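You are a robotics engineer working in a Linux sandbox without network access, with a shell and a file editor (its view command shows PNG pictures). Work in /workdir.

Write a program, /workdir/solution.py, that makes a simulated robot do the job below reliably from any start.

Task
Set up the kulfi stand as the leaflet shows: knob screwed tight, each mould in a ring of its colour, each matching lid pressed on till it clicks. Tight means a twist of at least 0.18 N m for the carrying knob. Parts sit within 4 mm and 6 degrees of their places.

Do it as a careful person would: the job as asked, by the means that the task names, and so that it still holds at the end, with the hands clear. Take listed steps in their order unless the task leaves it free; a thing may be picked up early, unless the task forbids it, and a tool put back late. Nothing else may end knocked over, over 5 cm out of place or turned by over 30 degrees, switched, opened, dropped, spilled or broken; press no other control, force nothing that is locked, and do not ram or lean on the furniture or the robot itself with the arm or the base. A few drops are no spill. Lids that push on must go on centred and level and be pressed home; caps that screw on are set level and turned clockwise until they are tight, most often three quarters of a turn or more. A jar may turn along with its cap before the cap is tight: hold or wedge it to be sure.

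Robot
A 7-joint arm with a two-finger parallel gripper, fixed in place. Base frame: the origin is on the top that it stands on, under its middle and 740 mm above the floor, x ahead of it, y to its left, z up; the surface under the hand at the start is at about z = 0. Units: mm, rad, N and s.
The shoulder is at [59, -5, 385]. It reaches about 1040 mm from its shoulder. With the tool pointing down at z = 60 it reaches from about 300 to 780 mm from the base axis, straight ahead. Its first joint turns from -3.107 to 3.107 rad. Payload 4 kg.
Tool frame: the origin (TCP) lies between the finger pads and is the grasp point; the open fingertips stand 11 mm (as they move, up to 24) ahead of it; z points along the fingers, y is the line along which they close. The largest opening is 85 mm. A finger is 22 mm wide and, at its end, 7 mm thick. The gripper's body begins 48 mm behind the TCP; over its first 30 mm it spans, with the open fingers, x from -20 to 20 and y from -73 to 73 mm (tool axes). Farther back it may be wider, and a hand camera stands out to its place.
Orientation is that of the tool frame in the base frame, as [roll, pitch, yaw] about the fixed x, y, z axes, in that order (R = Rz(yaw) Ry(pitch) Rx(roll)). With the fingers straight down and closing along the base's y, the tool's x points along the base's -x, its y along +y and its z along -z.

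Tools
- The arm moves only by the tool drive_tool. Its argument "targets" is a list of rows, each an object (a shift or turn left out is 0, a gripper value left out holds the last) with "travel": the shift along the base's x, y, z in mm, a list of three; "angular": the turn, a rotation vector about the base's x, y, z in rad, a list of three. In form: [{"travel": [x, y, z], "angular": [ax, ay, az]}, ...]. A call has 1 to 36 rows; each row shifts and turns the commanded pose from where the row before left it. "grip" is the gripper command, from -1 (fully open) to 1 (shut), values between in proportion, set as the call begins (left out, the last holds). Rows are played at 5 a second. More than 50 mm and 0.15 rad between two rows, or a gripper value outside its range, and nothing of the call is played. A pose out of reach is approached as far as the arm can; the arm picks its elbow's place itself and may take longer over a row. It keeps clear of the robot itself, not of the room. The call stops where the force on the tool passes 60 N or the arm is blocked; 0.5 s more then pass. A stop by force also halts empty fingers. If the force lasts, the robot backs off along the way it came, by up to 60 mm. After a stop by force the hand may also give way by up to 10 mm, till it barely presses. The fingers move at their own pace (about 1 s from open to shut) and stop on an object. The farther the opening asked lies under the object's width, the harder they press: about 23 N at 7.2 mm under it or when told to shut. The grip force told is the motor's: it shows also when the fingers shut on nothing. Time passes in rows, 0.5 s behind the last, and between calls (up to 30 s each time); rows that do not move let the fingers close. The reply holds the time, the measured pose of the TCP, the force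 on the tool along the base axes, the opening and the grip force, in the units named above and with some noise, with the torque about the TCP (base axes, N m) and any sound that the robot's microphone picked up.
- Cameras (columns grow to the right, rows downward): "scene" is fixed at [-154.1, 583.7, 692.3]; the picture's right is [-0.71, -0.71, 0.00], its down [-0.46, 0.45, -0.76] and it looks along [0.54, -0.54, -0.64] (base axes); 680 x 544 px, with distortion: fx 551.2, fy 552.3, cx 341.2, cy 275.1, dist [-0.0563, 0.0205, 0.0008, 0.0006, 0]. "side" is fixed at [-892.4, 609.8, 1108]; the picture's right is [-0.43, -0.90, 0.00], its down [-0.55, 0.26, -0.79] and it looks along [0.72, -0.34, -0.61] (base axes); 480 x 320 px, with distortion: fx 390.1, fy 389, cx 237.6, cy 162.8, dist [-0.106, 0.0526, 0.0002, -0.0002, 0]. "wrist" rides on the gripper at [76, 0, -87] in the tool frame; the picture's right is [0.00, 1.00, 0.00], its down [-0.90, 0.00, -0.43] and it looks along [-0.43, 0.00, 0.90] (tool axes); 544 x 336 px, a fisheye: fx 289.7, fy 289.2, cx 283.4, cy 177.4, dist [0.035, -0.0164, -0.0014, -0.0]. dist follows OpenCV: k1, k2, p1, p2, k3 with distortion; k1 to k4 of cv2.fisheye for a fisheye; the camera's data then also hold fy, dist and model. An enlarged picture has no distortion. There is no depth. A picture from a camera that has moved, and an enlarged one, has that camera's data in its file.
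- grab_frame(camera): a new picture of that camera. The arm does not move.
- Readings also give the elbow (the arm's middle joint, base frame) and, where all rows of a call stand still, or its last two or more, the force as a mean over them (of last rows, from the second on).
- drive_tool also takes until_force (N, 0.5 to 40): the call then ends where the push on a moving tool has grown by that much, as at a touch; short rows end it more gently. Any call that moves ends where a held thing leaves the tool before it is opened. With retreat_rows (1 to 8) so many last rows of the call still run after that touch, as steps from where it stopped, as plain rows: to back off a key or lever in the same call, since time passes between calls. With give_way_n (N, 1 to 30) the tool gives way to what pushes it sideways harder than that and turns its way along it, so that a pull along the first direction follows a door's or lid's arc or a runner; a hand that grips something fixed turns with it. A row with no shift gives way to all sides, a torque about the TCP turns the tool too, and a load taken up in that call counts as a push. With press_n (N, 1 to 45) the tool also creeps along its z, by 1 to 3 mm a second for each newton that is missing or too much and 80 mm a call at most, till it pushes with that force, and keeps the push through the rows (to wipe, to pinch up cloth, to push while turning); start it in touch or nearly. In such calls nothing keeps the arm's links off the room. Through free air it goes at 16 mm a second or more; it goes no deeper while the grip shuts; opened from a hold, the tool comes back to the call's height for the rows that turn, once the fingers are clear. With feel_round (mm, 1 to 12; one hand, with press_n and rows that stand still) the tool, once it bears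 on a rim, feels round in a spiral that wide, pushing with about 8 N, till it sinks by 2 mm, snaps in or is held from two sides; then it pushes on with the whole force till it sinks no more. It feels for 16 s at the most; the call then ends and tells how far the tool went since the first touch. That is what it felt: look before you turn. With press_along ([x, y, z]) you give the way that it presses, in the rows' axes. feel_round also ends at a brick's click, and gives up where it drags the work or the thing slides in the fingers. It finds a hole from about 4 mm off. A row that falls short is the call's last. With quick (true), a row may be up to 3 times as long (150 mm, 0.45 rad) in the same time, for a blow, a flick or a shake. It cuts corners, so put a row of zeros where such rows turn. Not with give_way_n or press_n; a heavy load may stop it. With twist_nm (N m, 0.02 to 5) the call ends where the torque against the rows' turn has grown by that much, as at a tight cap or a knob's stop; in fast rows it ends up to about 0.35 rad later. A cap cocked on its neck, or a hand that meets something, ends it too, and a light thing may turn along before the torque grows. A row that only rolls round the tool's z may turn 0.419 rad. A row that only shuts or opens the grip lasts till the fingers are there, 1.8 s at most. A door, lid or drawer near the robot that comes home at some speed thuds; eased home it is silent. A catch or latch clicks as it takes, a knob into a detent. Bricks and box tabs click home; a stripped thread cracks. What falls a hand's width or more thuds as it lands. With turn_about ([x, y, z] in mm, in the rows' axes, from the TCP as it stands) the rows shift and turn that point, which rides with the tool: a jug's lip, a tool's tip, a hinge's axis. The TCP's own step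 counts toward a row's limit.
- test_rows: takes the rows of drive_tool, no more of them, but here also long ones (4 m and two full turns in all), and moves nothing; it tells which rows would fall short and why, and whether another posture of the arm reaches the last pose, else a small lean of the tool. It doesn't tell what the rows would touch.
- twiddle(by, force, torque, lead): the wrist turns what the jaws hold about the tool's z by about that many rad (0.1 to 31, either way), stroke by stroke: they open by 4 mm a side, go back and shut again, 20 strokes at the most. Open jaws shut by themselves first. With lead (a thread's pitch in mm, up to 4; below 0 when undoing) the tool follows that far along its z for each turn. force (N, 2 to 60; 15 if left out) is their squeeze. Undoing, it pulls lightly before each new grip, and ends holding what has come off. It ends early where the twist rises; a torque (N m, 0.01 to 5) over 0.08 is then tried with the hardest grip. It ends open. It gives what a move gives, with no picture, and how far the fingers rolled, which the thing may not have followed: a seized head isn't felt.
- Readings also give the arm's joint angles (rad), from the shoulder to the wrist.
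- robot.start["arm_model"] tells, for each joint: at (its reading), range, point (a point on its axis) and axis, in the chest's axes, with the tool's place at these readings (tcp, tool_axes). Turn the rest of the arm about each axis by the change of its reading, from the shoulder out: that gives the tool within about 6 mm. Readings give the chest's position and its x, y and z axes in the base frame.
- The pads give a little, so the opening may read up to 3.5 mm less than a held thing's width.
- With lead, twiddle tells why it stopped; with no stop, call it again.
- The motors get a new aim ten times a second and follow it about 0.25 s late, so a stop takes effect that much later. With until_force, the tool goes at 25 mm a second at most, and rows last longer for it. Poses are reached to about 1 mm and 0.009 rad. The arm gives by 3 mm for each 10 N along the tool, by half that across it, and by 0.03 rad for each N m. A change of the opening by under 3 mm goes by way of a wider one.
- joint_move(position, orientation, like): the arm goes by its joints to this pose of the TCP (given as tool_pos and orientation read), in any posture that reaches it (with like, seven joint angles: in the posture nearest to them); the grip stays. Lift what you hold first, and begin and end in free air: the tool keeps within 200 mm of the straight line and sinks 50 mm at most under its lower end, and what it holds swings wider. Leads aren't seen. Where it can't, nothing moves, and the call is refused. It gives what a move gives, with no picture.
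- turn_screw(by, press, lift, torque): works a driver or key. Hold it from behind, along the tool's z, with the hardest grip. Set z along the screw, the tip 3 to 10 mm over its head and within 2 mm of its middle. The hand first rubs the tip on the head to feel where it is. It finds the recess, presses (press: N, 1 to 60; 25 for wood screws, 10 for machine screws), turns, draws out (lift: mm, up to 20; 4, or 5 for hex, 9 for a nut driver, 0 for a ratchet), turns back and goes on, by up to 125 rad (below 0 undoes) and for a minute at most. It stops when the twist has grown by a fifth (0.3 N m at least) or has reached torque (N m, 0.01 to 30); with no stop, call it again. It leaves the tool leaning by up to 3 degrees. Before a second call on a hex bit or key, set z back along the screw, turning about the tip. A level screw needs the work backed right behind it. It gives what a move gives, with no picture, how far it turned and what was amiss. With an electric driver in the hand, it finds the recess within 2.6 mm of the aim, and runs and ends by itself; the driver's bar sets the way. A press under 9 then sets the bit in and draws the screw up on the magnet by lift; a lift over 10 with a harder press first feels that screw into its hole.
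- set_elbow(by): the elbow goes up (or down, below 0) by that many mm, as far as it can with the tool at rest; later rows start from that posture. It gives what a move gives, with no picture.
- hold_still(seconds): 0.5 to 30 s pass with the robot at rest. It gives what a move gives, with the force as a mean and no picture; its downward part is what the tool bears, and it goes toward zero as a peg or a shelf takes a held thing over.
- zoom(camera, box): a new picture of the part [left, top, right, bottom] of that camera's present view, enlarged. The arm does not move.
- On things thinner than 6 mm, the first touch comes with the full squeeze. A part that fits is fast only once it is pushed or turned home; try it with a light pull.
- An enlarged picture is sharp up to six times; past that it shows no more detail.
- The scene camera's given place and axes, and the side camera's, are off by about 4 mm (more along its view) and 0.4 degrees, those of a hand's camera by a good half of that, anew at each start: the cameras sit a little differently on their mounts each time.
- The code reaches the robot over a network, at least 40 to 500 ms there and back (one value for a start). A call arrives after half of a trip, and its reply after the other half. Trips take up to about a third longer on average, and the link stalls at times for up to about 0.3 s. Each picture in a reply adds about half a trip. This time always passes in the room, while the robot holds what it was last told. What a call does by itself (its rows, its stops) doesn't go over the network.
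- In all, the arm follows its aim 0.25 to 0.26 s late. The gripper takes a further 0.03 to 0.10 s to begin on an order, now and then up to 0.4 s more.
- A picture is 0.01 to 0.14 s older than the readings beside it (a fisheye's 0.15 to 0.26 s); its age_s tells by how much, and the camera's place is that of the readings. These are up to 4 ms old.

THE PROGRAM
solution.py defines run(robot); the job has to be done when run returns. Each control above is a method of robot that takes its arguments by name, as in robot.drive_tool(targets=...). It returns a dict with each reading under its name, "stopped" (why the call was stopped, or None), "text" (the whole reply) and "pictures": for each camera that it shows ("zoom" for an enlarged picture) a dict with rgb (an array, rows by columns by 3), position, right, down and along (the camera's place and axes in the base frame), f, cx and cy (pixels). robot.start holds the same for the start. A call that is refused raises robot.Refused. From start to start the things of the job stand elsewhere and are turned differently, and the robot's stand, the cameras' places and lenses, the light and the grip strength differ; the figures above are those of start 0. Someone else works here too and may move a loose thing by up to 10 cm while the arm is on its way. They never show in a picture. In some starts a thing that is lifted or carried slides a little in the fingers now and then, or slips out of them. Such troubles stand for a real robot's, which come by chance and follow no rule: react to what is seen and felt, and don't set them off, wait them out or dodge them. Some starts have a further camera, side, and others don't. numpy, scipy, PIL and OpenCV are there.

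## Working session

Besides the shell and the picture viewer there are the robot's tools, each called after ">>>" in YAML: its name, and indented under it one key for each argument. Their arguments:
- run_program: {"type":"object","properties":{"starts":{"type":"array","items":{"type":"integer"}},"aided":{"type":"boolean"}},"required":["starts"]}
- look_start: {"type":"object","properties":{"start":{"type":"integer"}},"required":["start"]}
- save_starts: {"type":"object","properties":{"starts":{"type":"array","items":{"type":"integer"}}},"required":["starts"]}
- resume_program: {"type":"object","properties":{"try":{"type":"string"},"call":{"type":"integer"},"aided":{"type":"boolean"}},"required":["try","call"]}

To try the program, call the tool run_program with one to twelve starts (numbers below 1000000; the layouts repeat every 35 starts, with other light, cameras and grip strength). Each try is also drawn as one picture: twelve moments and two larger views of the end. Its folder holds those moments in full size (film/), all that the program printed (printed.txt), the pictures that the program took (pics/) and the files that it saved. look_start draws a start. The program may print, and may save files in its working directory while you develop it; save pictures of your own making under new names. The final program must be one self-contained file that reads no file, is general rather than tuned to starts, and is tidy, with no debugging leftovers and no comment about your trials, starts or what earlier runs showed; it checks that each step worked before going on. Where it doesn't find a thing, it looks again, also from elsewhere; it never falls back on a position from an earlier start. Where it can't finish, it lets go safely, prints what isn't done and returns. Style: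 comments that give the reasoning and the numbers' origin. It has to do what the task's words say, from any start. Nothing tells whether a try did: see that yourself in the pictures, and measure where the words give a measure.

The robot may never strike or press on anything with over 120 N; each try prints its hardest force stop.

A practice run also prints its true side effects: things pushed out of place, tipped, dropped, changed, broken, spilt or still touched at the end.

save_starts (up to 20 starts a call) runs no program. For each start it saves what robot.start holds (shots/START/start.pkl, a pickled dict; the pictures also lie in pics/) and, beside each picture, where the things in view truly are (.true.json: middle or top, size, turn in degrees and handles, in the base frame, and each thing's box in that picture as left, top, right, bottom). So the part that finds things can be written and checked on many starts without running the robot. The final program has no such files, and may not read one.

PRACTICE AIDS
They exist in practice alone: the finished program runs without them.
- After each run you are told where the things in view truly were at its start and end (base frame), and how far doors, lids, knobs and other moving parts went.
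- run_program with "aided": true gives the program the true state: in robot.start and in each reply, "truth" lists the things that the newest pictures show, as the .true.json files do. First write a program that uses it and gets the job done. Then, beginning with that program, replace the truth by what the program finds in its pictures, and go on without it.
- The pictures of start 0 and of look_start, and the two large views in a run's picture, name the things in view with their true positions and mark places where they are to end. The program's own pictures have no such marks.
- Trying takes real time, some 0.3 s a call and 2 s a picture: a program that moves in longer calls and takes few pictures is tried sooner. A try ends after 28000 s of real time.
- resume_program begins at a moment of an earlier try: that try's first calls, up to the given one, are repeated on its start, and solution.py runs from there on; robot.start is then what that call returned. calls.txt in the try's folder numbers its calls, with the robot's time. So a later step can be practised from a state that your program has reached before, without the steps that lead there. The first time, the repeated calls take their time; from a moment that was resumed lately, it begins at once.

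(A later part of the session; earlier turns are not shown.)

```bash
cd /workdir && sed -n 1,470p src/p60_job.py
```

```text
# ---------------------------------------------------------------- the job

APPROACH = 18    # how much wider than a part the fingers open to take it
SNUG = 2         # and for how much there must be room on the stand, where the neighbours give a little
HOVER = 125      # the TCP's height for a look at a part: the fingertips clear the moulds
PITCH = 1.25     # the knob sinks 7.5 mm in its six turns
STROKE = 1.8     # the hand turns the knob from this far on one side of the arm to as far on the other
TIGHT = 0.24     # N m: the 0.18 asked for, with room for the reading's noise
HOME = 2         # how high a mould may feel to stand: on its seat's rim it would be 4 mm, less the arm's give
TRIES = 3        # how often a part is taken to the stand with one grip
TURNS = (0, -0.04, 0.04)    # a fit can catch the wrong one of a seat's edges, this far round the stand
TABLE = ((-200, -800), (1050, 800))    # the part of the table that the arm can reach
# Distances and bearings of spots that cover it, each for 300 mm round.
SEARCH_SPOTS = ((330, 0), (330, -1.1), (330, 1.1), (680, -0.3), (680, 0.3), (680, -0.9), (680, 0.9))


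def lookout(ahead, spin, tilt=0.0):
    """A pose on an arc that is always free: nearer than where the hand rests, higher than the leaflet,
    and ending short of the robot's mast."""
    ahead = np.clip(ahead, -1.7, 1.7)
    return poses_at(SHOULDER * [1, 1, 0] + 390 * level(ahead) + 330 * UP, ahead + spin, tilt)


class Job:
    """What is known and done so far, and the steps that take it further."""

    def __init__(self, robot):
        self.robot, self.arm = robot, Arm(robot)
        self.bench, self.room, self.mount = None, None, np.zeros(6)
        scene = robot.start["pictures"]["scene"]    # the fixed camera is aimed at the middle of the work
        self.aim = bearing(scene["position"] - scene["along"] * scene["position"][2] / scene["along"][2] - SHOULDER)
        self.homes = []         # where the things stood at first,
        self.seen = []          # and they, at each place on the table where they have been seen
        self.ring_colours = []
        self.held = None        # the part in the hand, in the tool frame,
        self.tries = 0          # how often it was taken to the stand,
        self.regripped = False  # and whether it has had to be set down
        self.lost = []          # parts that may not be where they were last seen,
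        self.searches = 0       # how often the first of them was looked for,
        self.refuted = []       # and where it only seemed to be
        self.tight = False
        self.inspections = 3    # how often at most the moulds are still to be inspected
        self.upset = False      # whether the last step went wrong
        self.stand_lost = False

    # ---- moving

    def move(self, goal):
        """Goes to a pose by a clear way."""
        arm, start = self.arm, self.arm.pose
        if self.bench:
            arm.follow(self.bench.route(start, goal, arm.state["opening"], self.held))
        else:
            # Nothing is known of the table yet, so it goes up and along the free arc.
            ends = np.array([start, goal])
            ahead = bearing(ends[:, :3] - SHOULDER)
            arc = np.linspace(*np.stack([ahead, ends[:, 3] - ahead], 1), 2 + int(np.ptp(ahead) / 0.5))
            self.rise(300)
            arm.follow([*(lookout(*stop) for stop in arc[1:-1]), goal])
        arm.raise_elbow()

    def unwind(self):
        """Takes the plain posture. With the upper arm upright and the hand in line with the forearm,
        the joints can turn over without swinging the hand far. The robot does this only with an
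        empty hand. Returns whether the hand has moved."""
        arm, ahead = self.arm, float(np.clip(bearing(self.arm.tcp - SHOULDER), -0.9, 0.9))
        if self.held or not arm.twisted:
            return False
        self.move(shifted(lookout(ahead, 0, 0.45), 15 * level(ahead) - 30 * UP))
        with suppress(self.robot.Refused):    # the twisted posture serves too, only less well
            arm.state = self.robot.joint_move(position=arm.state["tool_pos"], orientation=arm.state["orientation"],
                                              like=[ahead, 0.2, 0, 2.25, 0, 0.25, 0])
        return True

    def travel(self, goal):
        self.move(goal)
        if self.unwind():
            self.move(goal)

    def rise(self, z):
        """Straight up until the TCP is at least this high."""
        pose = self.arm.pose
        if pose[2] < z - 1:
            self.arm.follow([raised(pose, z - pose[2])])

    def side(self):
        """On which side of the arm the camera is: 1 or -1."""
        return np.copysign(1, self.arm.pose[3] - bearing(self.arm.tcp - SHOULDER))

    def go_round(self, spot, z):
        """Takes the camera to three sides of a spot in turn, or as near as reach and room allow."""
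        ahead, side = bearing(spot - SHOULDER), self.side()
        for spin, higher in ((1.9 * side, 20), (0, -20), (-1.9 * side, 0)):
            over = poses_at(np.linspace([*spot[:2], z + higher], [*spot[:2], 330], 5), ahead + spin)
            poses = np.linspace(over, lookout(ahead, spin), 25).reshape(-1, 6)
            poses = poses[np.argsort(norm(poses - over[0]))]
            gaps = self.bench.clearance(poses, hand_points(self.arm.state["opening"], self.held))
            self.travel(next(iter(poses[(posture(poses)[2] > 0.15) & (gaps > 16)]), poses[-1]))
            yield

    # ---- looking

    def picture(self, things=(), margin=22):
        """A picture of the hand's camera; enlarged to just hold these things, if any are given."""
        arm = self.arm
        if things:
            position, axes = arm.tcp + CAMERA @ arm.axes, CAMERA_AXES @ arm.axes
            lens = View(dict(self.robot.start["pictures"]["wrist"], position=position,
                             right=axes[0], down=axes[1], along=axes[2]))
            pixels = lens.project(np.concatenate([t.world(t.edges(position)[0]) for t in things]))
            low = np.clip(pixels.min(0) - margin, 0, lens.size - 60)
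            box = np.r_[low, np.clip(pixels.max(0) + margin, low + 60, lens.size)].astype(int).tolist()
            picture = self.robot.zoom(camera="wrist", box=box)["pictures"]["zoom"]
        else:
            picture = self.robot.grab_frame(camera="wrist")["pictures"]["wrist"]
        view = View(picture, self.mount, (arm.tcp, arm.axes, arm.state["opening"]))
        if self.bench:
            view.blank(self.bench.leaflet.corners())    # its drawings look like parts
        return view

    def sweep(self):
        """Pictures along the free arc, there and back with the camera on either side of the hand,
        where its wide angle spans the table."""
        side, views = self.side(), []
        there = side * np.linspace(0.8, -0.8, 5)
        for offsets, spin in ((there, side), ((there[1:] + there[:-1])[::-1] / 2, -side)):
            for offset in offsets:
                self.travel(lookout(self.aim + offset, spin * np.pi / 2))
                views.append(self.picture())
        return views

    def survey(self):
        """Finds the leaflet, the stand, the parts and the walls."""
        self.bench = None
        self.unwind()
        views = self.sweep()
        self.room = Plan(views, (-400, -1000), (1200, 1000), 4)
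        leaflet = find_leaflet(self.room)
        for view in views:
            view.remount(self.mount)
            view.blank(leaflet.corners())
        stands = self.room.candidates(STAND)
        if not stands:
            raise Trouble("the stand was not found")
        bench = self.bench = Bench(leaflet, stands[0][1])
        # Until the camera is calibrated, pictures from different sides disagree; so only the best one is used.
        rim = bench.stand.world(STAND.face[0][:, 0])
        self.locate_stand([max(views, key=lambda view: view.sees(rim).mean() / norm(view.eye - rim).mean())], lost=True)
        log('leaflet', leaflet.at, np.degrees(leaflet.turn), 'stand', self.bench.stand.at)  # dev
        views = views + self.calibrate()
        for view in views:
            view.remount(self.mount)
        found = find_parts(Plan(views, *TABLE, 2), PARTS, bench.built)
        # The kit lies together; what looks like a part away from the rest is likely someone else's.
        middle = np.median([thing.at for thing in [bench.stand, *found]], 0)
        ranked = sorted(found, key=lambda thing: norm(thing.at - middle) / 400 - found[thing])
        for kind in PARTS:
            for colour in kind.colours:
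                parts = [thing for thing in ranked if thing.kind is kind and thing.colour == colour]
                parts += [Thing(kind, middle, colour=colour) for _ in range(kind.count)]
                for part in parts[:kind.count // len(kind.colours)]:
                    # One that fewer than three pictures bear out is looked for from closer by.
                    (bench.loose if found.get(part, 0) > 1.05 else self.lost).append(part)
        self.homes = [thing.at for thing in bench.things()]
        self.note(*bench.things())
        log('found', len(found), len(self.bench.loose), [(int(np.degrees(bearing(n))), int(d), min(h, 9999)) for n, d, h in self.bench.walls]); report(self)  # dev

    def note(self, *things):
        """Where a thing has been seen there is table, so the walls are beyond it."""
        self.seen += map(replace, things)
        self.bench.walls = find_walls(self.room, self.bench.leaflet, self.seen)

    def calibrate(self):
        """The camera sits a few mm off on its mount. Seen from three sides the stand must come out
        at one spot, which gives the error. Returns wide pictures from those three poses."""
        for _ in range(3):
            wide, close, spots = [], [], []
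            for _ in self.go_round(self.bench.stand.at, 170):
                wide.append(self.picture())
                self.locate_stand(wide[-1:])
                close.append(self.picture([self.bench.stand]))
                spots.append(self.bench.stand.at)
            stand = replace(self.bench.stand, at=np.mean(spots, 0))

            def attempt(turn):
                def build(v):
                    return [stand.moved([v[0], v[1], 0], (turn + v[2]) * UP)]
                values, share = fit(close, build, [8, 8, 0.1, *MOUNT_ERROR], (20, 10, 6, 3, 1.5, 1, 0.7), remount=True)
                log('   calibrate?', values[:6], values[6:] * 1000, share)  # dev
                return share, values[3:], build(values)

            share, mount, built = best_of(map(attempt, TURNS))
            log('calibrate', np.r_[0, 0, 0, mount[:3]], mount[3:] * 1000, share, truth(self, built[0]))  # dev
            if share > 0.75:    # less, and it was moved between the pictures
                self.mount, self.bench.built = mount, built
                return wide
        raise Trouble("the camera could not be calibrated")

    def load(self):
        """What the hand holds, in the base frame, as a list."""
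        return [carried(self.held, self.arm.tcp, self.arm.axes)] if self.held else []

    def fit_stand(self, views, shift=np.zeros(3), turns=TURNS, reaches=(6, 3, 1.5, 1), play=0):
        """Fits the stand with all that is on it, from each of these turns; with `play`, it is turned
        by about that against the rest. Returns the share of edges matched and the things."""
        built = self.bench.built
        unknown = () if self.mount.any() else MOUNT_ERROR    # until the camera is calibrated

        def attempt(turn):
            def build(v):
                return [t.moved(shift + [v[0], v[1], 0], (turn + v[2] + play * (1 + v[3]) * (t.kind is STAND)) * UP,
                                built[0].at) for t in built]
            values, share = fit(views, build, [8, 8, 0.1, 1.5, *unknown], reaches,
                                self.bench.loose + self.load(), remount=bool(unknown))
            return share, build(values)
        return best_of(map(attempt, turns))

    def locate_stand(self, views, lost=False):
        """Finds the stand where it was, or else wherever someone has put it."""
        share, built = self.fit_stand(views)
        if lost or share < 0.45:
            at = self.bench.stand.at
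            spots = [at] + [t.at for _, t in Plan(views, at[:2] - 240, at[:2] + 240, 2).candidates(STAND)[:2]]
            views = sorted(views, key=lambda view: norm(view.eye - at))[:3]
            spots = [self.fit_stand(views, spot - at, [0], (6, 3))[1][0].at for spot in spots]
            share, built = best_of(self.fit_stand(views, spot - at, np.arange(-15, 15) * SIXTH / 30, (2, 1))
                                   for spot in spots)
        log('   stand', built[0].at, '%.1f %.2f' % (np.degrees(built[0].turn), share), 'truth', truth(self, built[0]))  # dev
        self.stand_lost = share < 0.38
        if self.stand_lost:
            raise Trouble("the stand is not to be seen")
        self.bench.built = built

    def check_stand(self, views):
        """Brings the stand up to date, if any of these pictures shows it from near by."""
        stand = self.bench.stand
        views = [view for view in views if view.sees(stand.world(STAND.face[0][:, 0])).mean() > 0.7
                 and norm((view.hand[0] - stand.at)[:2]) < 220]
        if views:
            self.locate_stand(views)

    def notice(self, part):
        """Looks round under the hand and brings the standing parts there up to date.
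        Returns whether this part is among them."""
        view, bench = self.picture(), self.bench
        middle = self.arm.tcp[:2]
        self.check_stand([view])
        standing = [thing for thing in bench.loose if thing.standing]
        found = find_parts(Plan([view], middle - 200, middle + 200, 1.5), {thing.kind for thing in standing},
                           [thing for thing in bench.things() if thing not in standing])
        pairs = [(norm(new.at - old.at), new, old) for new in found for old in standing
                 if new.kind is old.kind and new.colour == old.colour]
        seen = []
        for distance, new, old in sorted(pairs, key=lambda pair: pair[0]):
            # Someone may have moved it by 100 mm, but to believe that takes a clear sight of it.
            clear = found[new] > 0.55 and view.sees(new.world(new.edges(view.eye)[0])).mean() > 0.8
            if distance < (130 if clear else 6) and new not in seen and old not in seen:
                log('   seen', new, new.at, 'shift %.1f' % distance, 'err', truth(self, new))  # dev
                old.at, old.axes = new.at, new.axes
                seen += [new, old]
                if distance > 20:
                    self.note(old)
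        if part not in seen:
            # Glare or the hand's shadow can take a part's colour; where it was, its edges will do.
            new, share = fit_standing([view], part, (4, 2.5, 1.5, 1.2), bench.things(part))
            log('   by edges', new.at - part.at, share)  # dev
            if share < 0.5 or norm(new.at - part.at) > 8:
                return False
            part.at, part.axes = new.at, new.axes
        return True

    def lose(self, part):
        (self.bench.loose if part in self.bench.loose else self.bench.built).remove(part)
        self.lost.append(part)

    def search(self, part):
        """Looks for a lost part round where it was, each further time at another spot of the table,
        and tries the best guesses from close by."""
        spots = [SHOULDER * [1, 1, 0] + far * level(self.aim + offset) for far, offset in SEARCH_SPOTS]
        spots = [part.at, *sorted(spots, key=lambda spot: norm(spot - part.at))]
        spot = spots[self.searches % len(spots)]
        if spot is spots[0]:
            self.refuted = []
        self.searches += 1
        self.rise(HOVER)
        self.arm.grip(OPEN)
        views = [self.picture() for _ in self.go_round(spot, 240)]
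        self.check_stand(views)
        others = self.bench.things()
        dump('search', part, spot, others, self.places(part))  # dev
        guesses = [goal for goal in self.places(part) if fit_free(views, goal, (3, 1.5), others)[1] > 0.6]
        guesses += find_strayed(Plan(views, spot[:2] - 330, spot[:2] + 330, 2), part, others)
        log('search', part, spot)  # dev
        for _ in range(3):
            guesses = [g for g in guesses if all(norm((g.middle - wrong)[:2]) > 20 for wrong in self.refuted)]
            if not guesses:
                break
            middle = guesses[0].middle
            views = [self.picture(guesses[:1], margin=50) for _ in self.go_round(middle, 160 + middle[2] / 2)]
            near = [guess for guess in guesses if norm((guess.middle - middle)[:2]) < 20]
            found, share = best_guess(views, near[:20] + lies(near[0]), others)
            log('   close', middle, found and (found.middle, found.axes[2], '%.2f' % share, truth(self, found, True)))  # dev
            if share > 0.62:    # a false guess among the stand's many edges gets up to 0.55
                self.lost.remove(part)
                self.searches = 0
                return self.regain(found, views)
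            self.refuted.append(middle)
        raise Trouble(f"the {part} is not near {spot[:2].round()}")

    def regain(self, part, views):
        """Takes up a part that has been found again, in its place or loose."""
        kind = part.kind
        for goal in self.places(part):
            # A lid that has slid over its mould's rim stands up to 7 mm proud until it clicks.
            there = norm((part.at - goal.at) / [3, 3, 7 if kind is LID else 3]) < 1 and part.axes[2, 2] > 0.997
            in_line = kind is not RACK or abs(wrap(part.turn - goal.turn, SIXTH)) < 0.05
            if there and in_line and self.measure_fitted(views, goal, 2.5):
                return self.accept(goal, views, clicked=False)
        if abs(part.lowest) < 4:
            part = part.moved(-part.lowest * UP)    # it rests on the table
        if part.standing:
            part = Thing(kind, part.middle * [1, 1, 0], rot(part.turn * UP).T, part.colour)
            part = fit_standing(views, part, (2, 1), self.bench.things())[0]
        self.bench.loose.append(part)
        self.note(part)

    def measure_held(self, view):
        """Finds how the part sits in the fingers. A poor fit is believed only after a new grip."""
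        arm, (thing,) = self.arm, self.load()
        found, share = fit_held(view, thing)
        log('   held', found, 'moved', (found.at - thing.at) @ arm.axes.T, 'axis', found.axes[2] @ arm.axes.T - self.held.axes[2], '%.2f' % share, 'err', truth(self, found))  # dev
        # A lid has so few edges that those of the stand behind it can make up 0.7 of them.
        if share < (0.45 if self.regripped else 0.8 if thing.kind is LID else 0.58):
            raise Trouble(f"the {thing} is not to be made out in the hand")
        self.held = replace(found, at=(found.at - arm.tcp) @ arm.axes.T, axes=found.axes @ arm.axes.T)

    def measure_fitted(self, views, part, rise):
        """Fits a part on the stand, free to lean and to stand proud by about `rise`. None if it is not there."""
        def build(v):
            return [part.moved(v[:3], v[3:])]
        play = 0.04 if part.kind is MOULD else 0.015    # a mould can rock in its ring
        others = [thing for thing in self.bench.things(part) if thing.kind is not RACK]
        values, share = fit(views, build, [0.8, 0.8, rise, play, play, 0.03], (3, 2, 1.5, 1, 0.7), others + self.load())
        log('   fitted', part, values[:3], values[3:], '%.2f' % share, 'err', truth(self, build(values)[0]))  # dev
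        # A bare mould's rim can pass for 0.55 of a lid's edges.
        there = share > (0.62 if part.kind is LID else 0.4) and norm(values[:3] / [4, 4, 6]) < 1
        return build(values)[0] if there else None

    # ---- picking up

    def places(self, part):
        """Where the part may go on the stand."""
        stand, kind, built = self.bench.stand, part.kind, self.bench.built
        if kind is MOULD:
            # Seat and ring each leave it about 2 mm, and the rack may be turned a little against the stand.
            spots = np.mean([t.world(RINGS) for t in built if t.kind in (STAND, RACK)], 0)
            spots = [spot for spot, colour in zip(spots, self.ring_colours) if colour == part.colour]
        elif kind is LID:
            spots = [t.world(UP * MOULD.height) for t in built if t.kind is MOULD and t.colour == part.colour]
        else:
            spots = [stand.at]
        return [Thing(kind, raised(spot, kind.seat - spot[2]), stand.axes, part.colour) for spot in spots
                if not any(t.kind is kind and norm((t.at - spot)[:2]) < 20 for t in built)]

    def best_place(self, held, heading):
        """The merit, the pose and the goal of the best way to put a held part on the stand."""
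        options = [(-np.inf, None, None)]
        for goal in self.places(held):
            poses = placings(held, goal)
            # The knob is turned about its own axis, which must be about the tool's.
            if abs(poses[0, 4]) < (0.15 if held.kind is KNOB else 0.75):
                options.append((*self.bench.best(poses, held.kind.width + SNUG, heading), goal))
        return best_of(options)

    def best_grip(self, part):
        """The merit and the pose of the best grip on a loose part. One that does not also serve for
        putting it on the stand comes second, for the part has to be set down and gripped anew;
        one from which it cannot even be stood upright comes last."""
        best, banks = (-np.inf, None), [0] if part.kind in (RACK, LID) else BANKS    # those two are too flat
        # Banked fingers tip the part as they shut, so they are the last resort.
        for cost, tilt, bank in sorted((slant_cost(t, b) + 30 * (b != 0), t, b) for t, b in product(TILTS, banks)):
            if best[0] > 22 - cost:
                break
            merit, pose = self.bench.best(grips(part, tilt, bank), part.kind.width + APPROACH, self.arm.pose[3], part)
            merit -= 30 * (bank != 0)
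            if merit > best[0] and part.distance(pose[:3] + BODY @ tool_axes(pose)).min() > 3:
                held = in_hand(part, pose[:3], tool_axes(pose))
                needed = upright_tilt(held.axes[2])
                merit += np.clip(self.best_place(held, pose[3])[0] - 18, -22, 0) - 70 * max(abs(needed - 0.1) - 0.75, 0)
                best = best_of([best, (merit, pose)])
        return best

    def pick(self, part):
        """Looks at the part from just above, where it must still be, and then takes it.
        One that does not stand has only just been searched out."""
        arm, bench, kind = self.arm, self.bench, part.kind
        on_stand = bench.on_stand(part)
        for _ in range(4):
            merit, pose = self.best_grip(part)
            log('pick', part, part.at, 'merit %.1f' % merit, pose)  # dev
            if kind is not RACK and not part.standing and (on_stand or merit == -np.inf) and self.pull_out(part):
                return
            if merit == -np.inf:
                return self.nudge(part)
            arm.grip(kind.width + APPROACH)
            bench.failed.append(pose)    # until it has worked
            self.travel(raised(pose, max(HOVER - pose[2], 55)))
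            before = part.at
            if part.standing and not self.notice(part):
                self.lose(part)
                raise Trouble(f"the {part} is not where it was")
            pose[:3] += part.at - before
            if norm(part.at - before) < 10 and bench.best(pose[None], arm.asked, 0, part)[0] > -np.inf:
                break
            bench.failed.pop()
        else:
            raise Trouble(f"the {part} does not stay put")
        if not part.standing:
            self.lose(part)    # should the grip fail, it may have rolled
        above = raised(pose, max(2 * part.middle[2] - part.lowest + 8 + fingertip(arm.asked) - pose[2], 15))
        arm.follow([above], until_force=6)
        arm.settle(above, within=1.2)
        if arm.shift(pose[:3] - arm.tcp, until_force=6):
            raise Trouble(f"the fingers touched something beside the {part}")
        self.shut_on(part, kind.width)
        (bench.loose if part.standing else self.lost).remove(part)
        bench.failed.pop()
        self.tries = 0
        self.rise(arm.tcp[2] + max(100 * on_stand - part.lowest, 18))
        if robot_distance(np.r_[part.middle[:2], PLATE[0][2]]) < kind.radius + 10:
            arm.follow([bench.way_out(arm.pose, hand_points(kind.width, self.held))])

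    def pull_out(self, part):
        """Takes a fallen part that is hemmed in by whatever of it is free, only to set it down in the open.
        False if there is no room for that."""
        arm, bench = self.arm, self.bench
        merit, pose, width = best_of((*bench.best(poses, width + 8, arm.pose[3], back=25), width)
                                     for width, poses in pinches(part))
        log('pull out', part, part.middle, part.axes[2], 'merit %.1f' % merit, pose, width)  # dev
        if merit == -np.inf:
            return False
        bench.failed.append(pose)
        arm.grip(width + 8)
        self.travel(backed(pose, 25))
        arm.settle(backed(pose, 25), within=1)
        self.lose(part)
        self.inspections = max(self.inspections, 1)    # it may have upset a mould
        arm.shift(pose[:3] - arm.tcp, until_force=6)
        self.shut_on(part, width)
        self.lost.remove(part)
        self.tries = TRIES
        # Lifted straight up out of a ring, a leaning part would take the stand along.
        if abs(part.axes[2, 2]) > 0.5:
            arm.shift(part.axes[2] / part.axes[2, 2] * max(RACK.seat + 12 - part.lowest, 5), until_force=10)
        self.check_hold()
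        self.rise(arm.tcp[2] + max(100 - self.load()[0].lowest, 18))
        return True

    def nudge(self, part):
        """Pushes a part that there is no room to grip into the open; then it has to be found again."""
        arm, poses = self.arm, self.bench.push(part, self.arm.pose[3])
        log('nudge', part, part.middle, poses)  # dev
        try:
            if not poses:
                return self.make_room(part)
            self.bench.failed.append(poses[0])
            arm.grip(0)
            self.travel(raised(poses[0], 40))
            arm.follow(poses, until_force=6)
```

```bash
cd /workdir && sed -n 470,860p src/p60_job.py
```

```text
            arm.follow(poses, until_force=6)
        finally:
            self.lose(part)

    def make_room(self, part):
        """Takes away the nearest neighbour of a part that cannot even be pushed."""
        bench = self.bench
        near = [thing for thing in bench.bare_moulds() + [t for t in bench.loose if t.standing and t is not part]
                if thing.distance(part.middle) < 70 and self.best_grip(thing)[0] > -np.inf]
        if not near:
            raise Trouble(f"there is no room to grip the {part}")
        neighbour = min(near, key=lambda thing: thing.distance(part.middle))
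        log('make room', neighbour, neighbour.at)  # dev
        if neighbour in bench.built:
            bench.built.remove(neighbour)
            bench.loose.append(neighbour)
        self.pick(neighbour)

    def shut_on(self, part, width):
        self.arm.grip(0)
        if abs(self.arm.state["opening"] + 1 - width) > 4:    # the pads give by up to 3.5 mm
            raise Trouble(f"the {part} is not between the fingers")
        self.held = in_hand(part, self.arm.tcp, self.arm.axes)

    def slipped(self):
        return self.held and self.arm.state["opening"] < self.held.kind.width / 3

    def check_hold(self):
        if self.slipped():
            raise Trouble(f"the {self.held} slipped out of the fingers")

    def let_go(self, wider=None):
        (part,), self.held = self.load(), None
        self.arm.grip(part.kind.width + (wider or part.kind.release))
        return part

    def open_spots(self, radius):
        """Spots between the stand and where the parts were: the most open first, at a handy reach."""
        bench = self.bench
        spots = np.linspace(bench.stand.at, self.homes, 12)[3:].reshape(-1, 3)
        spots = np.concatenate([spots, (spots + np.roll(spots, 1, 0)) / 2])
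        room = np.min([bench.room_distance(spots + 20 * UP) - 30, robot_distance(spots + 60 * UP) - 30,
                       *(t.distance(spots + 5 * UP) for t in bench.things())], 0) - radius
        comfort = np.minimum(room, 70) - 0.3 * np.maximum(np.abs(norm((spots - SHOULDER)[:, :2]) - 480) - 90, 0)
        order = np.argsort(0.03 * norm(spots - self.arm.tcp) - comfort)
        return spots[order[room[order] > 12][:40:4]]

    def set_down(self):
        """Sets the held part down on the table, to be gripped anew, as nearly upright as the hand can
        turn it. Of the ways to do so it takes that with the best next grip."""
        arm, bench, held, kind = self.arm, self.bench, self.held, self.held.kind
        # Let go at a small lean, a flat lid falls upright.
        leans = {RACK: [0], LID: [0, 0.5, kind.lying, np.pi]}.get(kind, [0, kind.lying, np.pi])
        options = []
        # It is aimed a little high, in case the hand comes down on the table first.
        for lean, high in product(np.copysign(leans, upright_tilt(held.axes[2])), (6, 14, 24)):
            low = held.leaning(lean, 0, np.zeros(3))
            for spot in self.open_spots(max(kind.radius, kind.height * (lean != 0))):
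                poses = placings(held, Thing(kind, raised(spot, low.at[2] - low.lowest + high)), lean=lean)
                for group in np.array_split(poses, 5 if lean else 1):
                    merit, pose = bench.best(group, kind.width + APPROACH, arm.pose[3])
                    if merit > -np.inf:
                        options.append((merit, pose, carried(held, raised(pose[:3], -high), tool_axes(pose))))
            if options:
                break
        else:
            raise Trouble(f"there is no room to set the {held} down")
        options = sorted(options, key=lambda option: -option[0])[:14 if lean else 4]
        merit, pose, _ = max(options, key=lambda option: option[0] + max(self.best_grip(option[2])[0], -199))
        log('set down', held, lean, high, _.at, merit, pose)  # dev
        bench.failed.append(pose)
        self.travel(raised(pose, 20))
        body_height = (arm.tcp + BODY @ arm.axes)[:, 2].min()
        arm.shift(-min(45, body_height - 3) * UP, until_force=3)
        self.check_hold()
        bench.failed.pop()
        self.lost.append(self.let_go(APPROACH))    # it may tip or roll
        self.regripped = True
        self.rise(HOVER + 20)

    # ---- putting in

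    def sight(self):
        """Brings the held part over its place and measures both. Returns the pose that seats it, and the goal."""
        arm, bench, kind = self.arm, self.bench, self.held.kind
        for _ in range(4):
            merit, pose, goal = self.best_place(self.held, arm.pose[3])
            log('place', goal, goal and goal.at, 'merit %.1f' % merit, pose)  # dev
            if merit == -np.inf:
                return None, None
            bench.failed.append(pose)
            # Clear of the post and the moulds; a lid is held aside, over the knob, to show the rim.
            over = 146 * UP - 25 * level(pose[3]) if kind is LID else 104 * UP
            self.travel(shifted(pose, over - kind.seat * UP))
            self.check_hold()
            view = self.picture(self.load() + bench.built)
            self.measure_held(view)
            share, built = self.fit_stand([view])
            log('   stand', built[0].at, '%.1f %.2f' % (np.degrees(built[0].turn), share), 'truth', truth(self, built[0]))  # dev
            if share < 0.45:
                self.locate_stand([self.picture()])
            else:
                bench.built = built
            for k, mould in enumerate(bench.built):
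                if kind is LID and mould.kind is MOULD and norm((mould.at - goal.at)[:2]) < 10:
                    bench.built[k] = self.measure_fitted([view], mould, 0.1) or mould
            now = min(self.places(self.held), key=lambda place: norm(place.at - goal.at))
            poses = placings(self.held, now, [pose[3]])
            near = norm((poses[0] - pose) * [1, 1, 0, 50, 100, 0]) < 15
            if near and bench.best(poses, kind.width + SNUG, 0)[0] > -np.inf:
                return poses[0], now
            bench.failed.pop()
        raise Trouble("the stand does not stay put")

    def insert(self, pose, kind):
        """Lowers the held part into its place by touch. Returns whether it clicked."""
        arm = self.arm
        above = raised(pose, kind.entry + 3 - kind.seat)
        arm.follow([raised(pose, arm.tcp[2] - pose[2]), above], until_force=6)
        arm.settle(above, self.held.at)
        arm.sounds = ""

        def proud():
            return arm.tcp[2] - pose[2]

        def lower():
            touch = arm.shift(-(proud() + 6) * UP, until_force=4)
            self.check_hold()
            return touch

        touched = lower()
        if kind is MOULD:
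            # Slid along the seat's rim, its foot would stick; so it is lifted and tried a little aside.
            for aside in 2 * level(SIXTH * np.array([0, 3, 1, 4, 2, 5])):
                if proud() > HOME:
                    log('   peck at %.1f' % proud())  # dev
                    arm.shift(5 * UP)
                    arm.settle(shifted(pose, proud() * UP + aside), self.held.at, within=0.8)
                    touched = lower()
        elif proud() > 3 and "snap" not in arm.sounds:    # it bears on a rim
            log('   feel at %.1f' % proud())  # dev
            arm.drive(np.zeros((3, 6)), press_n=10, feel_round=4, press_along=[0, 0, -1])
        if kind is LID and touched and proud() < 5 and "snap" not in arm.sounds:
            arm.shift(-8 * UP, until_force=15)    # at about 17 N it would slide in the fingers
        self.check_hold()
        log('   inserted %.1f' % (self.load()[0].at[2] - kind.seat), arm.sounds)  # dev
        clicked = kind is LID and "snap" in arm.sounds
        # Its height in the fingers is known to 3 mm; a knob that had missed its thread would stand 7 mm proud.
        if not clicked and not (touched and proud() < (HOME if kind is MOULD else 5)):
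            self.inspections = max(self.inspections, kind is LID)    # it may have upset the mould
            raise Trouble(f"the {self.held} did not go home")
        return clicked

    def put_in(self):
        """Puts the held part on the stand. False if that cannot be done with this grip."""
        bench, kind = self.bench, self.held.kind
        pose, goal = self.sight()
        if goal is None:
            return False
        clicked = self.insert(pose, kind)
        bench.failed.pop()
        self.regripped = False
        if kind is KNOB:
            bench.built.append(goal)
            self.screw_down(free=4.5)
        else:
            self.let_go()
            self.accept(goal, [], clicked)
        return True

    def look_at_stand(self):
        """A close picture of the stand from above, where the hand has just let go."""
        bench = self.bench
        self.rise(max(thing.at[2] + thing.kind.height for thing in bench.built[:1] + bench.built[-1:]) + 75)
        views = [self.picture(bench.built)]
        self.locate_stand(views)
        return views

    def accept(self, part, views, clicked):
        """Takes a part to be in its place, if the pictures agree; with none given, it takes one."""
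        bench = self.bench
        bench.built.append(part)
        try:
            views = views or self.look_at_stand()
            found = self.measure_fitted(views, bench.built[-1], 2.5)
            log('   done', part, 'clicked', clicked, 'truth', truth(self, found or part, True))  # dev
            if not found and not clicked:
                raise Trouble(f"the {part} is not to be seen in its place")
            if part.kind is LID and not clicked:
                self.press(bench.built[-1])
        except Trouble:
            self.lose(bench.built[-1])
            raise

    def press(self, lid):
        """Presses a lid that has not clicked. The fingertips bear on its rim, which is at the right
        height only if the lid is home and the right way up."""
        arm, opening = self.arm, LID.width - 14
        arm.grip(opening)
        poses = pokes(lid.world(UP * (LID.height + 12)), TILTS[:9], opening)
        merit, pose = self.bench.best(poses, opening, arm.pose[3])
        if merit == -np.inf:
            raise Trouble(f"there is no room to press the {lid}")
        self.travel(pose)
        arm.settle(pose, within=1)
        arm.sounds = ""
        arm.shift(-24 * UP, until_force=25)
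        log('   pressed', arm.tcp[2] - pose[2] + 12, arm.sounds)  # dev
        if "snap" not in arm.sounds and abs(arm.tcp[2] - pose[2] + 12) > 1.5:
            raise Trouble(f"the {lid} does not click")
        self.rise(pose[2] + 50)

    def screw_down(self, free):
        """Turns the knob on its thread clockwise, stroke by stroke, until it is tight.
        After the turns that are sure to be `free` it goes slowly, so that the stop comes in time."""
        arm, bench, turned = self.arm, self.bench, 0.0
        knob = bench.built[-1]
        ahead = bearing(knob.at - SHOULDER)
        while not self.tight:
            if turned > 9 * 2 * np.pi:    # the thread takes about six turns
                self.lose(bench.built[-1])
                raise Trouble("the knob does not get tight")
            if not self.held:
                pose = poses_at(grips(knob)[0, :3], ahead + STROKE)
                if norm(pose[:3] - arm.tcp) > 10:
                    arm.grip(KNOB.width + APPROACH)
                    self.travel(raised(pose, 50))
                    arm.follow([pose], until_force=6)
                else:
                    arm.follow([poses_at(pose[:3], arm.pose[3])])
                    arm.roll(pose[3] - arm.pose[3])
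                    arm.raise_elbow()
                arm.settle(pose, within=1)
                self.shut_on(knob, KNOB.width)
            try:
                pace, heading = 0.3 if turned < free * 2 * np.pi else 0.1, arm.pose[3]
                count = min(int((heading - ahead + STROKE) / pace), 36)
                rows = [[0, 0, -PITCH * pace / (2 * np.pi), 0, 0, -pace]] * count
                axis = self.load()[0].world(UP * KNOB.grip_z) - arm.tcp
                if rows and arm.drive(rows, twist_nm=0.12, turn_about=axis.tolist()):
                    self.check_hold()
                    self.tight = self.tighten()
                turned += max(heading - arm.pose[3], 0.5)
                log('   turned %.2f' % (turned / 2 / np.pi), truth(self, knob, True))  # dev
            finally:
                part = self.let_go()
            knob = replace(knob, at=np.r_[part.world(UP * KNOB.grip_z)[:2], part.at[2]])
        bench.built[-1] = replace(bench.built[-1], at=raised(bench.stand.at, RACK.seat + RACK.height))

    def inspect_frame(self):
        """The rack has some degrees of play on the post until the knob is tight. The moulds' seats
        can glare from one side, so their turn against the rack is measured from three."""
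        bench = self.bench
        views = self.look_at_stand()
        views += [self.picture(bench.built) for _ in self.go_round(bench.stand.at, 200)]
        self.locate_stand(views, lost=True)    # the twist on the knob may have turned it
        fits = [self.fit_stand(views, turns=[0], reaches=(1.5, 1, 0.7), play=play)
                for play in np.linspace(-0.05, 0.05, 6)]
        log('   play', *('%.1f %.1f %.3f |' % (np.degrees(b[0].turn), np.degrees(b[2].turn), s) for s, b in fits), truth(self, bench.stand, True), truth(self, bench.built[2], True))  # dev
        bench.built = best_of(fits)[1]
        if not self.measure_fitted(views, bench.built[-1], 2.5):
            self.tight = False
            raise Trouble("the knob does not sit on the rack")
        self.ring_colours = ring_colours(views, bench.built[-2], bench.things(bench.built[-2]))

    def inspect_moulds(self):
        """One picture does not show whether a mould's foot is on its seat's rim; three do.
        Such a mould is to be put in anew."""
        bench = self.bench
        views = [self.picture(bench.built) for _ in self.go_round(bench.stand.at, 215)]
        self.locate_stand(views)
        self.inspections -= 1
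        for mould in bench.bare_moulds():
            found = self.measure_fitted(views, mould, 2.5)
            if not found:
                self.lose(mould)
            elif found.at[2] > MOULD.seat + HOME or norm(found.axes[2, :2]) > 0.06:    # seated, it leans 0.03
                print(f"the {mould} stands askew; putting it in anew")
                bench.built.remove(mould)
                bench.loose.append(found)
        if MOULD not in self.to_do():
            self.inspections = 0

    def tighten(self):
        """Turns on in small steps until the wrist feels the torque asked for."""
        arm, felt = self.arm, []
        for step in range(14):
            felt.append(arm.state["wrist_torque"][2])
            if step and min(felt[-2:]) > TIGHT:
                log('   tight', felt)  # dev
                return True
            # A light press helps the table to hold the loose stand.
            arm.drive([[0, 0, -0.4 * (arm.state["force"][2] < 5), 0, 0, -0.04]])
        log('   not tight', felt)  # dev
        return False

    # ---- the whole

    def recover(self):
        """After trouble: frees the hand, lifts it by touch and, if need be, finds the stand again."""
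        arm = self.arm
        if not self.held and arm.asked == 0:
            arm.grip(arm.state["opening"] + 8)
        goal = arm.tcp[2] + np.clip(180 - arm.tcp[2], 1, 100)
        if arm.shift((goal - arm.tcp[2]) * UP, until_force=10):    # the end of a push also counts as a touch
            arm.shift((goal - arm.tcp[2]) * UP, until_force=10)
        if self.slipped():
            print(f"the {self.held} was dropped")
            self.lost += self.load()
            self.held = None
        self.unwind()
        if self.seen and self.stand_lost:
            self.locate_stand([self.picture() for _ in self.go_round(self.bench.stand.at, 230)])
        self.upset = False

    def to_do(self):
        """The kinds of part not yet on the stand, one entry for each part, in the leaflet's order."""
        built = [thing.kind for thing in self.bench.built] if self.bench else []
        return [kind for kind in PARTS for _ in range(kind.count - built.count(kind))]

    def next_part(self):
        """One that is caught on the stand comes first, then one of the next kind that has fallen,
        and else the nearest that can be gripped well."""
        bench, merits = self.bench, {}
        caught = [thing for thing in bench.loose if bench.on_stand(thing) and not thing.standing]
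        parts = caught or [thing for thing in bench.loose if thing.kind is self.to_do()[0]]
        for part in sorted(parts, key=lambda thing: (thing.standing, norm(thing.middle - bench.stand.at))):
            merits[part] = self.best_grip(part)[0] if part.standing else np.inf
            if merits[part] > 8:
                break
        return max(merits, key=merits.get)

    def step(self):
        """Does the one thing that is due; Trouble leaves the state so that the next call takes it up."""
        if self.upset:
            self.recover()
        elif not self.seen:
            self.survey()
        elif self.held:
            self.tries += 1
            if self.tries > TRIES or self.held.kind is not self.to_do()[0] or not self.put_in():
                self.tries = 0
                self.set_down()
        elif self.lost:
            self.search(self.lost[0])
        elif KNOB not in self.to_do() and not self.tight:
            self.screw_down(free=0)
        elif self.tight and not self.ring_colours:
            self.inspect_frame()
        elif self.to_do()[0] is LID and self.inspections:
            self.inspect_moulds()
        else:
            self.pick(self.next_part())

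    def leave(self):
        """Puts down what is still held and takes the hand away."""
        if self.held and not self.slipped():
            try:
                self.set_down()
            except Trouble:
                self.arm.shift(-self.arm.tcp[2] * UP, until_force=3)
                self.let_go()
        self.rise(280)


def run(robot):
    """Steps on until all is done or nothing gets further, then takes the hand away."""
    robot = Spy(robot)  # dev
    job = Job(robot)
    robot.job = job  # dev
    setbacks = Trouble, robot.Refused, ValueError    # the last: a fit or a choice that had nothing to go on
    left, idle = len(job.to_do()), 0
    # Even a part that has to be searched out and turned over twice takes only a dozen steps.
    while job.to_do() and idle < 80:
        try:
            job.step()
        except setbacks as trouble:
            print(f"{trouble}; looking again")
            log('TROUBLE', trouble)  # dev
            job.upset = True
        left, idle = min(left, len(job.to_do())), 0 if len(job.to_do()) < left else idle + 1
    try:
        job.leave()
    except setbacks as trouble:
        print(f"the hand could not be taken away: {trouble}")
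    undone = [kind.name for kind in job.to_do()] + ["tightening the knob"] * (not job.tight)
    print("not done: " + ", ".join(undone) if undone else "the stand is set up")
```

```bash
cd /workdir && sed -n 150,367p src/p40_find.py
```

```text
        raise Trouble("the rings' colours are not to be made out")
    return ["pink" if k % 3 == pink else "green" if k % 3 == green else "yellow" for k in range(6)]


def find_parts(plan, kinds, present):
    """The parts that stand upright in a plan, apart from the things `present`, each with how sure it is."""
    candidates = [(score + (kind is RACK), thing) for kind in kinds for score, thing in plan.candidates(kind)[:30]]
    found = {}
    for score, thing in sorted(candidates, key=lambda candidate: -candidate[0]):
        others, room = [*present, *found], 0.6 * min(thing.kind.radius, 25)
        if score > 0.42 and all(other.distance(thing.at + 4 * UP) > room for other in others):
            thing, support = recognise(plan.views, thing, others)
            if support:
                found[thing] = support
    return found


def lies(part, directions=12):
    """The ways in which a part can rest where it is: upright, on its side and, unless both ends
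    are alike, on its head. The rack is too wide to turn over."""
    ways = [(part.kind.lying, 2 * np.pi * k / directions) for k in range(directions)]
    ways = [(0, 0), *ways] + [(np.pi, 0)] * (part.kind is not SPACER)
    ways = [part] if part.kind is RACK else [part.leaning(lean, toward, part.middle) for lean, toward in ways]
    return [way.moved((part.lowest - way.lowest) * UP) for way in ways]


def can_lie(thing, others):
    """Whether it rests on the table or over the stand (the first of the others), in reach, and
    inside nothing that it does not fit on."""
    middle = thing.middle
    core = np.linspace(thing.corners(), middle, 4)[1:]    # without its edge, which may dip into a mould
    over_stand = norm((middle - others[0].at)[:2]) < 110

    def fits_on(other):
        return (over_stand and thing.axes[2, 2] > 0.97 and norm((middle - other.at)[:2]) < 6
                and (other.kind is MOULD if thing.kind is LID else thing.kind is not MOULD))

    return (-4 < thing.lowest < (135 if over_stand else 8)
            and all(other.kind is RACK or other.distance(core).min() > -3 or fits_on(other) for other in others)
            and 170 < norm((middle - SHOULDER)[:2]) < 1000 and abs(bearing(middle - SHOULDER)) < 2.1)


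def best_guess(views, guesses, others):
    """Fits each guess. The best has the most edge points found, beyond the 0.4 that any guess gets.
    Returns it and the share found."""
    def ranked(things, reaches):
        fits = [fit_free(views, thing, reaches, others) for thing in things]
        return sorted((fitted for fitted in fits if can_lie(fitted[0], others)), key=lambda fitted: -worth(*fitted))

    def worth(thing, share):
        return (share - 0.4) * sum(view.sees(thing.world(thing.edges(view.eye)[0]), [thing, *others]).sum()
                                   for view in views)

    # Coarse steps reach far but mix up edges that lie close together, so every guess is also tried
    # with fine ones alone, and so is the best spot in the end.
    fits = ranked(guesses + [thing for thing, _ in ranked(guesses, (9, 5, 3))[:5]], (3, 1.5, 1))
    if not fits:
        return None, 0
    best = fits[0][0]
    # A lid on its head looks much like one that stands 2 mm lower, so each way to rest is first held to the table.
    ways = [fit_standing(views, way, (5, 3, 1.5), others)[0]
            for way in lies(best.moved(-best.lowest * (best.lowest < 8) * UP))]
    fits = ranked([best, best.moved(0, np.pi * best.axes[0], best.middle), *ways], (2, 1.5, 1)) or fits
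    log('     guesses', *('%s %s %.2f %d |' % (t.middle.round(), t.axes[2].round(1), s, worth(t, s)) for t, s in fits[:4]))  # dev
    return fits[0]


def find_strayed(plan, part, others):
    """Guesses, best first, at a part that may rest on the table, or lie anyhow on the stand.
    Its outline as seen from above and its colour are tried in a stack of planes."""
    kind = part.kind
    if kind is RACK:
        guesses = [guess for z in (0, 7, RACK.seat, 65, RACK.entry) for guess in plan.candidates(kind, z)[:8]]
        return [guess for _, guess in sorted(guesses, key=lambda guess: -guess[0])]
    for view, other in product(plan.views, others):
        if other.colour == part.colour:
            view.blank(other.corners())
    heights = np.arange(1, 150, 6)
    edges, stain = np.array([plan.edges(z)[0] for z in heights], np.complex64), plan.stain(part.colour, heights)
    body = np.concatenate([circle(z, 0.7 * np.interp(z, *np.transpose(kind.outline)))[k::6, 0]
                           for k, z in enumerate(np.linspace(2, kind.height - 2, 6))])

    def cells(points):
        return np.round(points / [plan.step, plan.step, 6]).astype(int) @ [1, stain.shape[2], stain[0].size]

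    def best_spots(way, middles):
        """The best of these places for its middle, one for each 40 mm square."""
        points, tangents = way.edges(1e4 * UP)
        points, tangents = way.world(points), tangents @ way.axes
        keep = np.flatnonzero(~way.hides(points, 1e4 * UP) & (np.abs(tangents[:, 2]) < 0.6))[::2]
        middle = cells(middles - raised(plan.points[0, 0], heights[0]))[:, None]
        outline = edges.take(middle + cells(points[keep] - way.middle), mode="clip")
        colour = stain.take(middle + cells(way.world(body) - way.middle), mode="clip")
        score = (outline @ -np.exp(-2j * bearing(tangents[keep]))).real / len(keep) + colour.mean(1)
        order = np.argsort(-score)
        order = order[np.unique(middles[order, :2] // 40 @ [1, 999], return_index=True)[1]]
        # Outline and colour each give up to 1; a part in plain sight has over 1.2.
        return [(score[k], way.moved(middles[k] - way.middle)) for k in order if score[k] > 0.7]

    # Only the places with most of its colour round them are tried.
    blurred = np.array([cv2.GaussianBlur(layer, (0, 0), 8 / plan.step) for layer in stain])
    guesses = []
    for way in lies(Thing(kind, np.zeros(3), colour=part.colour), 24):
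        layer = blurred[int(way.middle[2] / 6)]
        guesses += best_spots(way, raised(plan.points[layer >= np.quantile(layer, 0.9)], way.middle[2]))
    near = norm(plan.points - others[0].at) < 105
    if near.any():
        middles = (plan.points[near] + heights[2:-3, None, None] * UP).reshape(-1, 3)
        middles = middles[np.argsort(-blurred[2:-3, near].ravel())[:30000]]
        middles = middles[np.min([other.distance(middles) for other in others if other.kind is not RACK], 0) > 0]
        for k, upward in enumerate(np.linspace(1, -1, 200)):    # the golden angle spreads the axes evenly
            guesses += best_spots(part.leaning(np.arccos(upward), 2.4 * k, np.zeros(3)), middles)
    guesses.sort(key=lambda guess: -guess[0])
    return list(islice((guess for _, guess in guesses if can_lie(guess, others)), 400))


class Leaflet(Thing):
    """An A3 card that leans back by 30 degrees on two struts, over a flat base.
    Its x points back from the middle of the card's foot."""
    HALF, FOOT, HEIGHT, LEAN, BASE = 210, 5.5, 265, np.tan(np.radians(30)), 195
    CARD = np.array([(0, -HALF, FOOT), (0, HALF, FOOT), (150, HALF, HEIGHT), (150, -HALF, HEIGHT)])
    KIND = Kind("leaflet", 1, ((0, 0), (1, 0)), [line(a, b) for a, b in zip(CARD, np.roll(CARD, 1, 0))], [], 0)

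    def corners(self):
        return self.world(np.concatenate([self.CARD, self.CARD[:2] + [self.BASE, 0, 0]]))

    def distance(self, points):
        back, across, z = np.moveaxis(self.own(points), -1, 0)
        front = ((z - self.FOOT) * self.LEAN - back) / np.hypot(1, self.LEAN)
        hollow = np.min([-front - 14, z - self.FOOT, np.abs(across) - 150], 0)    # behind it, outside the struts
        return np.max([front, back - self.BASE, np.abs(across) - self.HALF, z - self.HEIGHT, hollow], 0)

    def print_seen(self, views):
        """How much detail on its face is alike from different sides, as only a flat print's is."""
        across, z = np.meshgrid(np.arange(-200, 200, 5), np.arange(10, 150, 5))
        details = []
        for view in views:
            pixels = view.project(self.world(np.stack([z * self.LEAN, across, z], -1)))
            sharp, blurred = (cv2.GaussianBlur(view.sample(pixels), (0, 0), sigma) for sigma in (1.5, 4))
            details.append((sharp - blurred) * cv2.erode(view.sample(pixels, view.table), np.ones((9, 9)))[..., None])
        return np.mean(np.sum(details, 0) ** 2 - np.sum(np.square(details), 0))


def find_leaflet(plan):
    """Every spot on the border of a papery patch is tried as the middle of its foot. The table's
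    own edge can look like that too, so the print decides between the best spots."""
    heights = (0, 60, 120, 180)
    paper = [plan.paper(z) for z in heights]
    slope = np.stack(np.gradient(cv2.GaussianBlur(paper[0], (0, 0), 10 / plan.step))[::-1], -1)
    border = norm(slope) / plan.step > 0.008
    feet = plan.points[border]
    backs = bearing(slope[border])[:, None, None] + np.radians(np.arange(-9, 9.1, 1.5))[:, None]
    inner, ends = np.linspace(-1, 1, 9) * (Leaflet.HALF - 8), np.array([-1, 1]) * (Leaflet.HALF + 8)

    def mean(layer, across, back):
        points = feet[:, None, None] + level(backs + np.pi / 2) * across[:, None] + level(backs) * back
        return layer[plan.cells(points)].mean(-1)

    score = mean(paper[0], inner, 5) - mean(paper[0], inner, -7)
    for z, layer in zip(heights, paper):
        score += (mean(layer, inner, z * Leaflet.LEAN + 5) - mean(layer, ends, z * Leaflet.LEAN + 5)) / 2
    found = []
    for _ in range(5):
        best = np.unravel_index(score.argmax(), score.shape)
        leaflet = Leaflet(Leaflet.KIND, feet[best[0]], rot(backs[best][0] * UP).T)
        found.append(fit_standing(plan.views, leaflet, (12, 6, 4))[0])
        log('   leaflet?', leaflet.at, '%.1f %.2f ->' % (np.degrees(leaflet.turn), score[best]), found[-1].at, '%.1f print %.4f' % (np.degrees(found[-1].turn), found[-1].print_seen(plan.views)))  # dev
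        score[norm(feet - leaflet.at) < 120] = 0
    leaflet = max(found, key=lambda leaflet: leaflet.print_seen(plan.views))

    def attempt(shift):
        def build(v):
            return [leaflet.moved(shift + [v[0], v[1], 0], v[2] * UP)]
        values, share = fit(plan.views, build, [8, 8, 0.03, *MOUNT_ERROR], (6, 4, 2.5), remount=True)
        return share, build(values)[0]

    # The frames of its print run close to its edges, so the last fit begins at several spots.
    return best_of(map(attempt, [0 * UP, *(7 * level(SIXTH * np.arange(6)))]))[1]


def find_walls(plan, leaflet, things):
    """Walls have the table's colour, but a dark band shows where they meet it. They run about
    square to the leaflet, beyond it and all the things. Returns rows of (normal, distance, height)."""
    total, weights, disc = 0, 1e-3, np.ones((int(40 / plan.step) | 1,) * 2, np.uint8)
    wooden = cv2.dilate(plan.paper(0), disc) < 0.5
    for image, weight in plan.layers(0):
        weight = weight * cv2.erode((weight > 0).astype(np.uint8), disc) * wooden
        # The band is a fifth darker than what is beside it; the grain is much fainter.
        total += weight * np.clip(cv2.morphologyEx(image.mean(-1), cv2.MORPH_BLACKHAT, disc) / 0.08, 0, 1)
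        weights += weight
    points, dark = plan.points[weights > 0.02], (total / weights)[weights > 0.02]
    inside = np.array([*leaflet.corners(), *(thing.at for thing in things)])
    sizes = np.array([0] * 6 + [thing.kind.radius for thing in things])

    def band(angle):
        """For the darkest line with this normal: how dark it is and how far, and how far the things reach."""
        normal, along = level(angle), level(angle + np.pi / 2)
        beside = np.abs(points @ along - inside.mean(0) @ along) < 550
        bins = np.maximum(points[beside] @ normal / plan.step, 0).astype(int)
        share = np.bincount(bins, dark[beside], 999) / (np.bincount(bins, None, 999) + 60 / plan.step)
        extent = (inside @ normal + sizes).max()
        share[:int(max(extent - 5, 400) / plan.step)] = 0    # the robot itself needs 400
        # By touch, a wall is 11 mm beyond where its band begins.
        return share.max(), np.argmax(share > 0.75 * share.max()) * plan.step + 11, extent

    sides = leaflet.turn + np.pi / 2 * np.arange(-1, 2)
    askew = max(np.radians(np.arange(-12, 12.1, 0.5)), key=lambda a: sum(band(side + a)[0] ** 4 for side in sides))
    walls = []
    for side in sides:
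        normal, (darkness, far, extent) = level(side + askew), band(side + askew)
        if darkness > 0.35:
            walls.append((normal, far, np.inf))
        elif side == leaflet.turn:    # the leaflet hides most of a wall right behind it
            walls.append((normal, extent + 10, np.inf))
        # Where the table goes on, other people's things are on it: a fence keeps the hand above them.
        walls.append((normal, extent + 90, Leaflet.HEIGHT + 15))
    return walls
```

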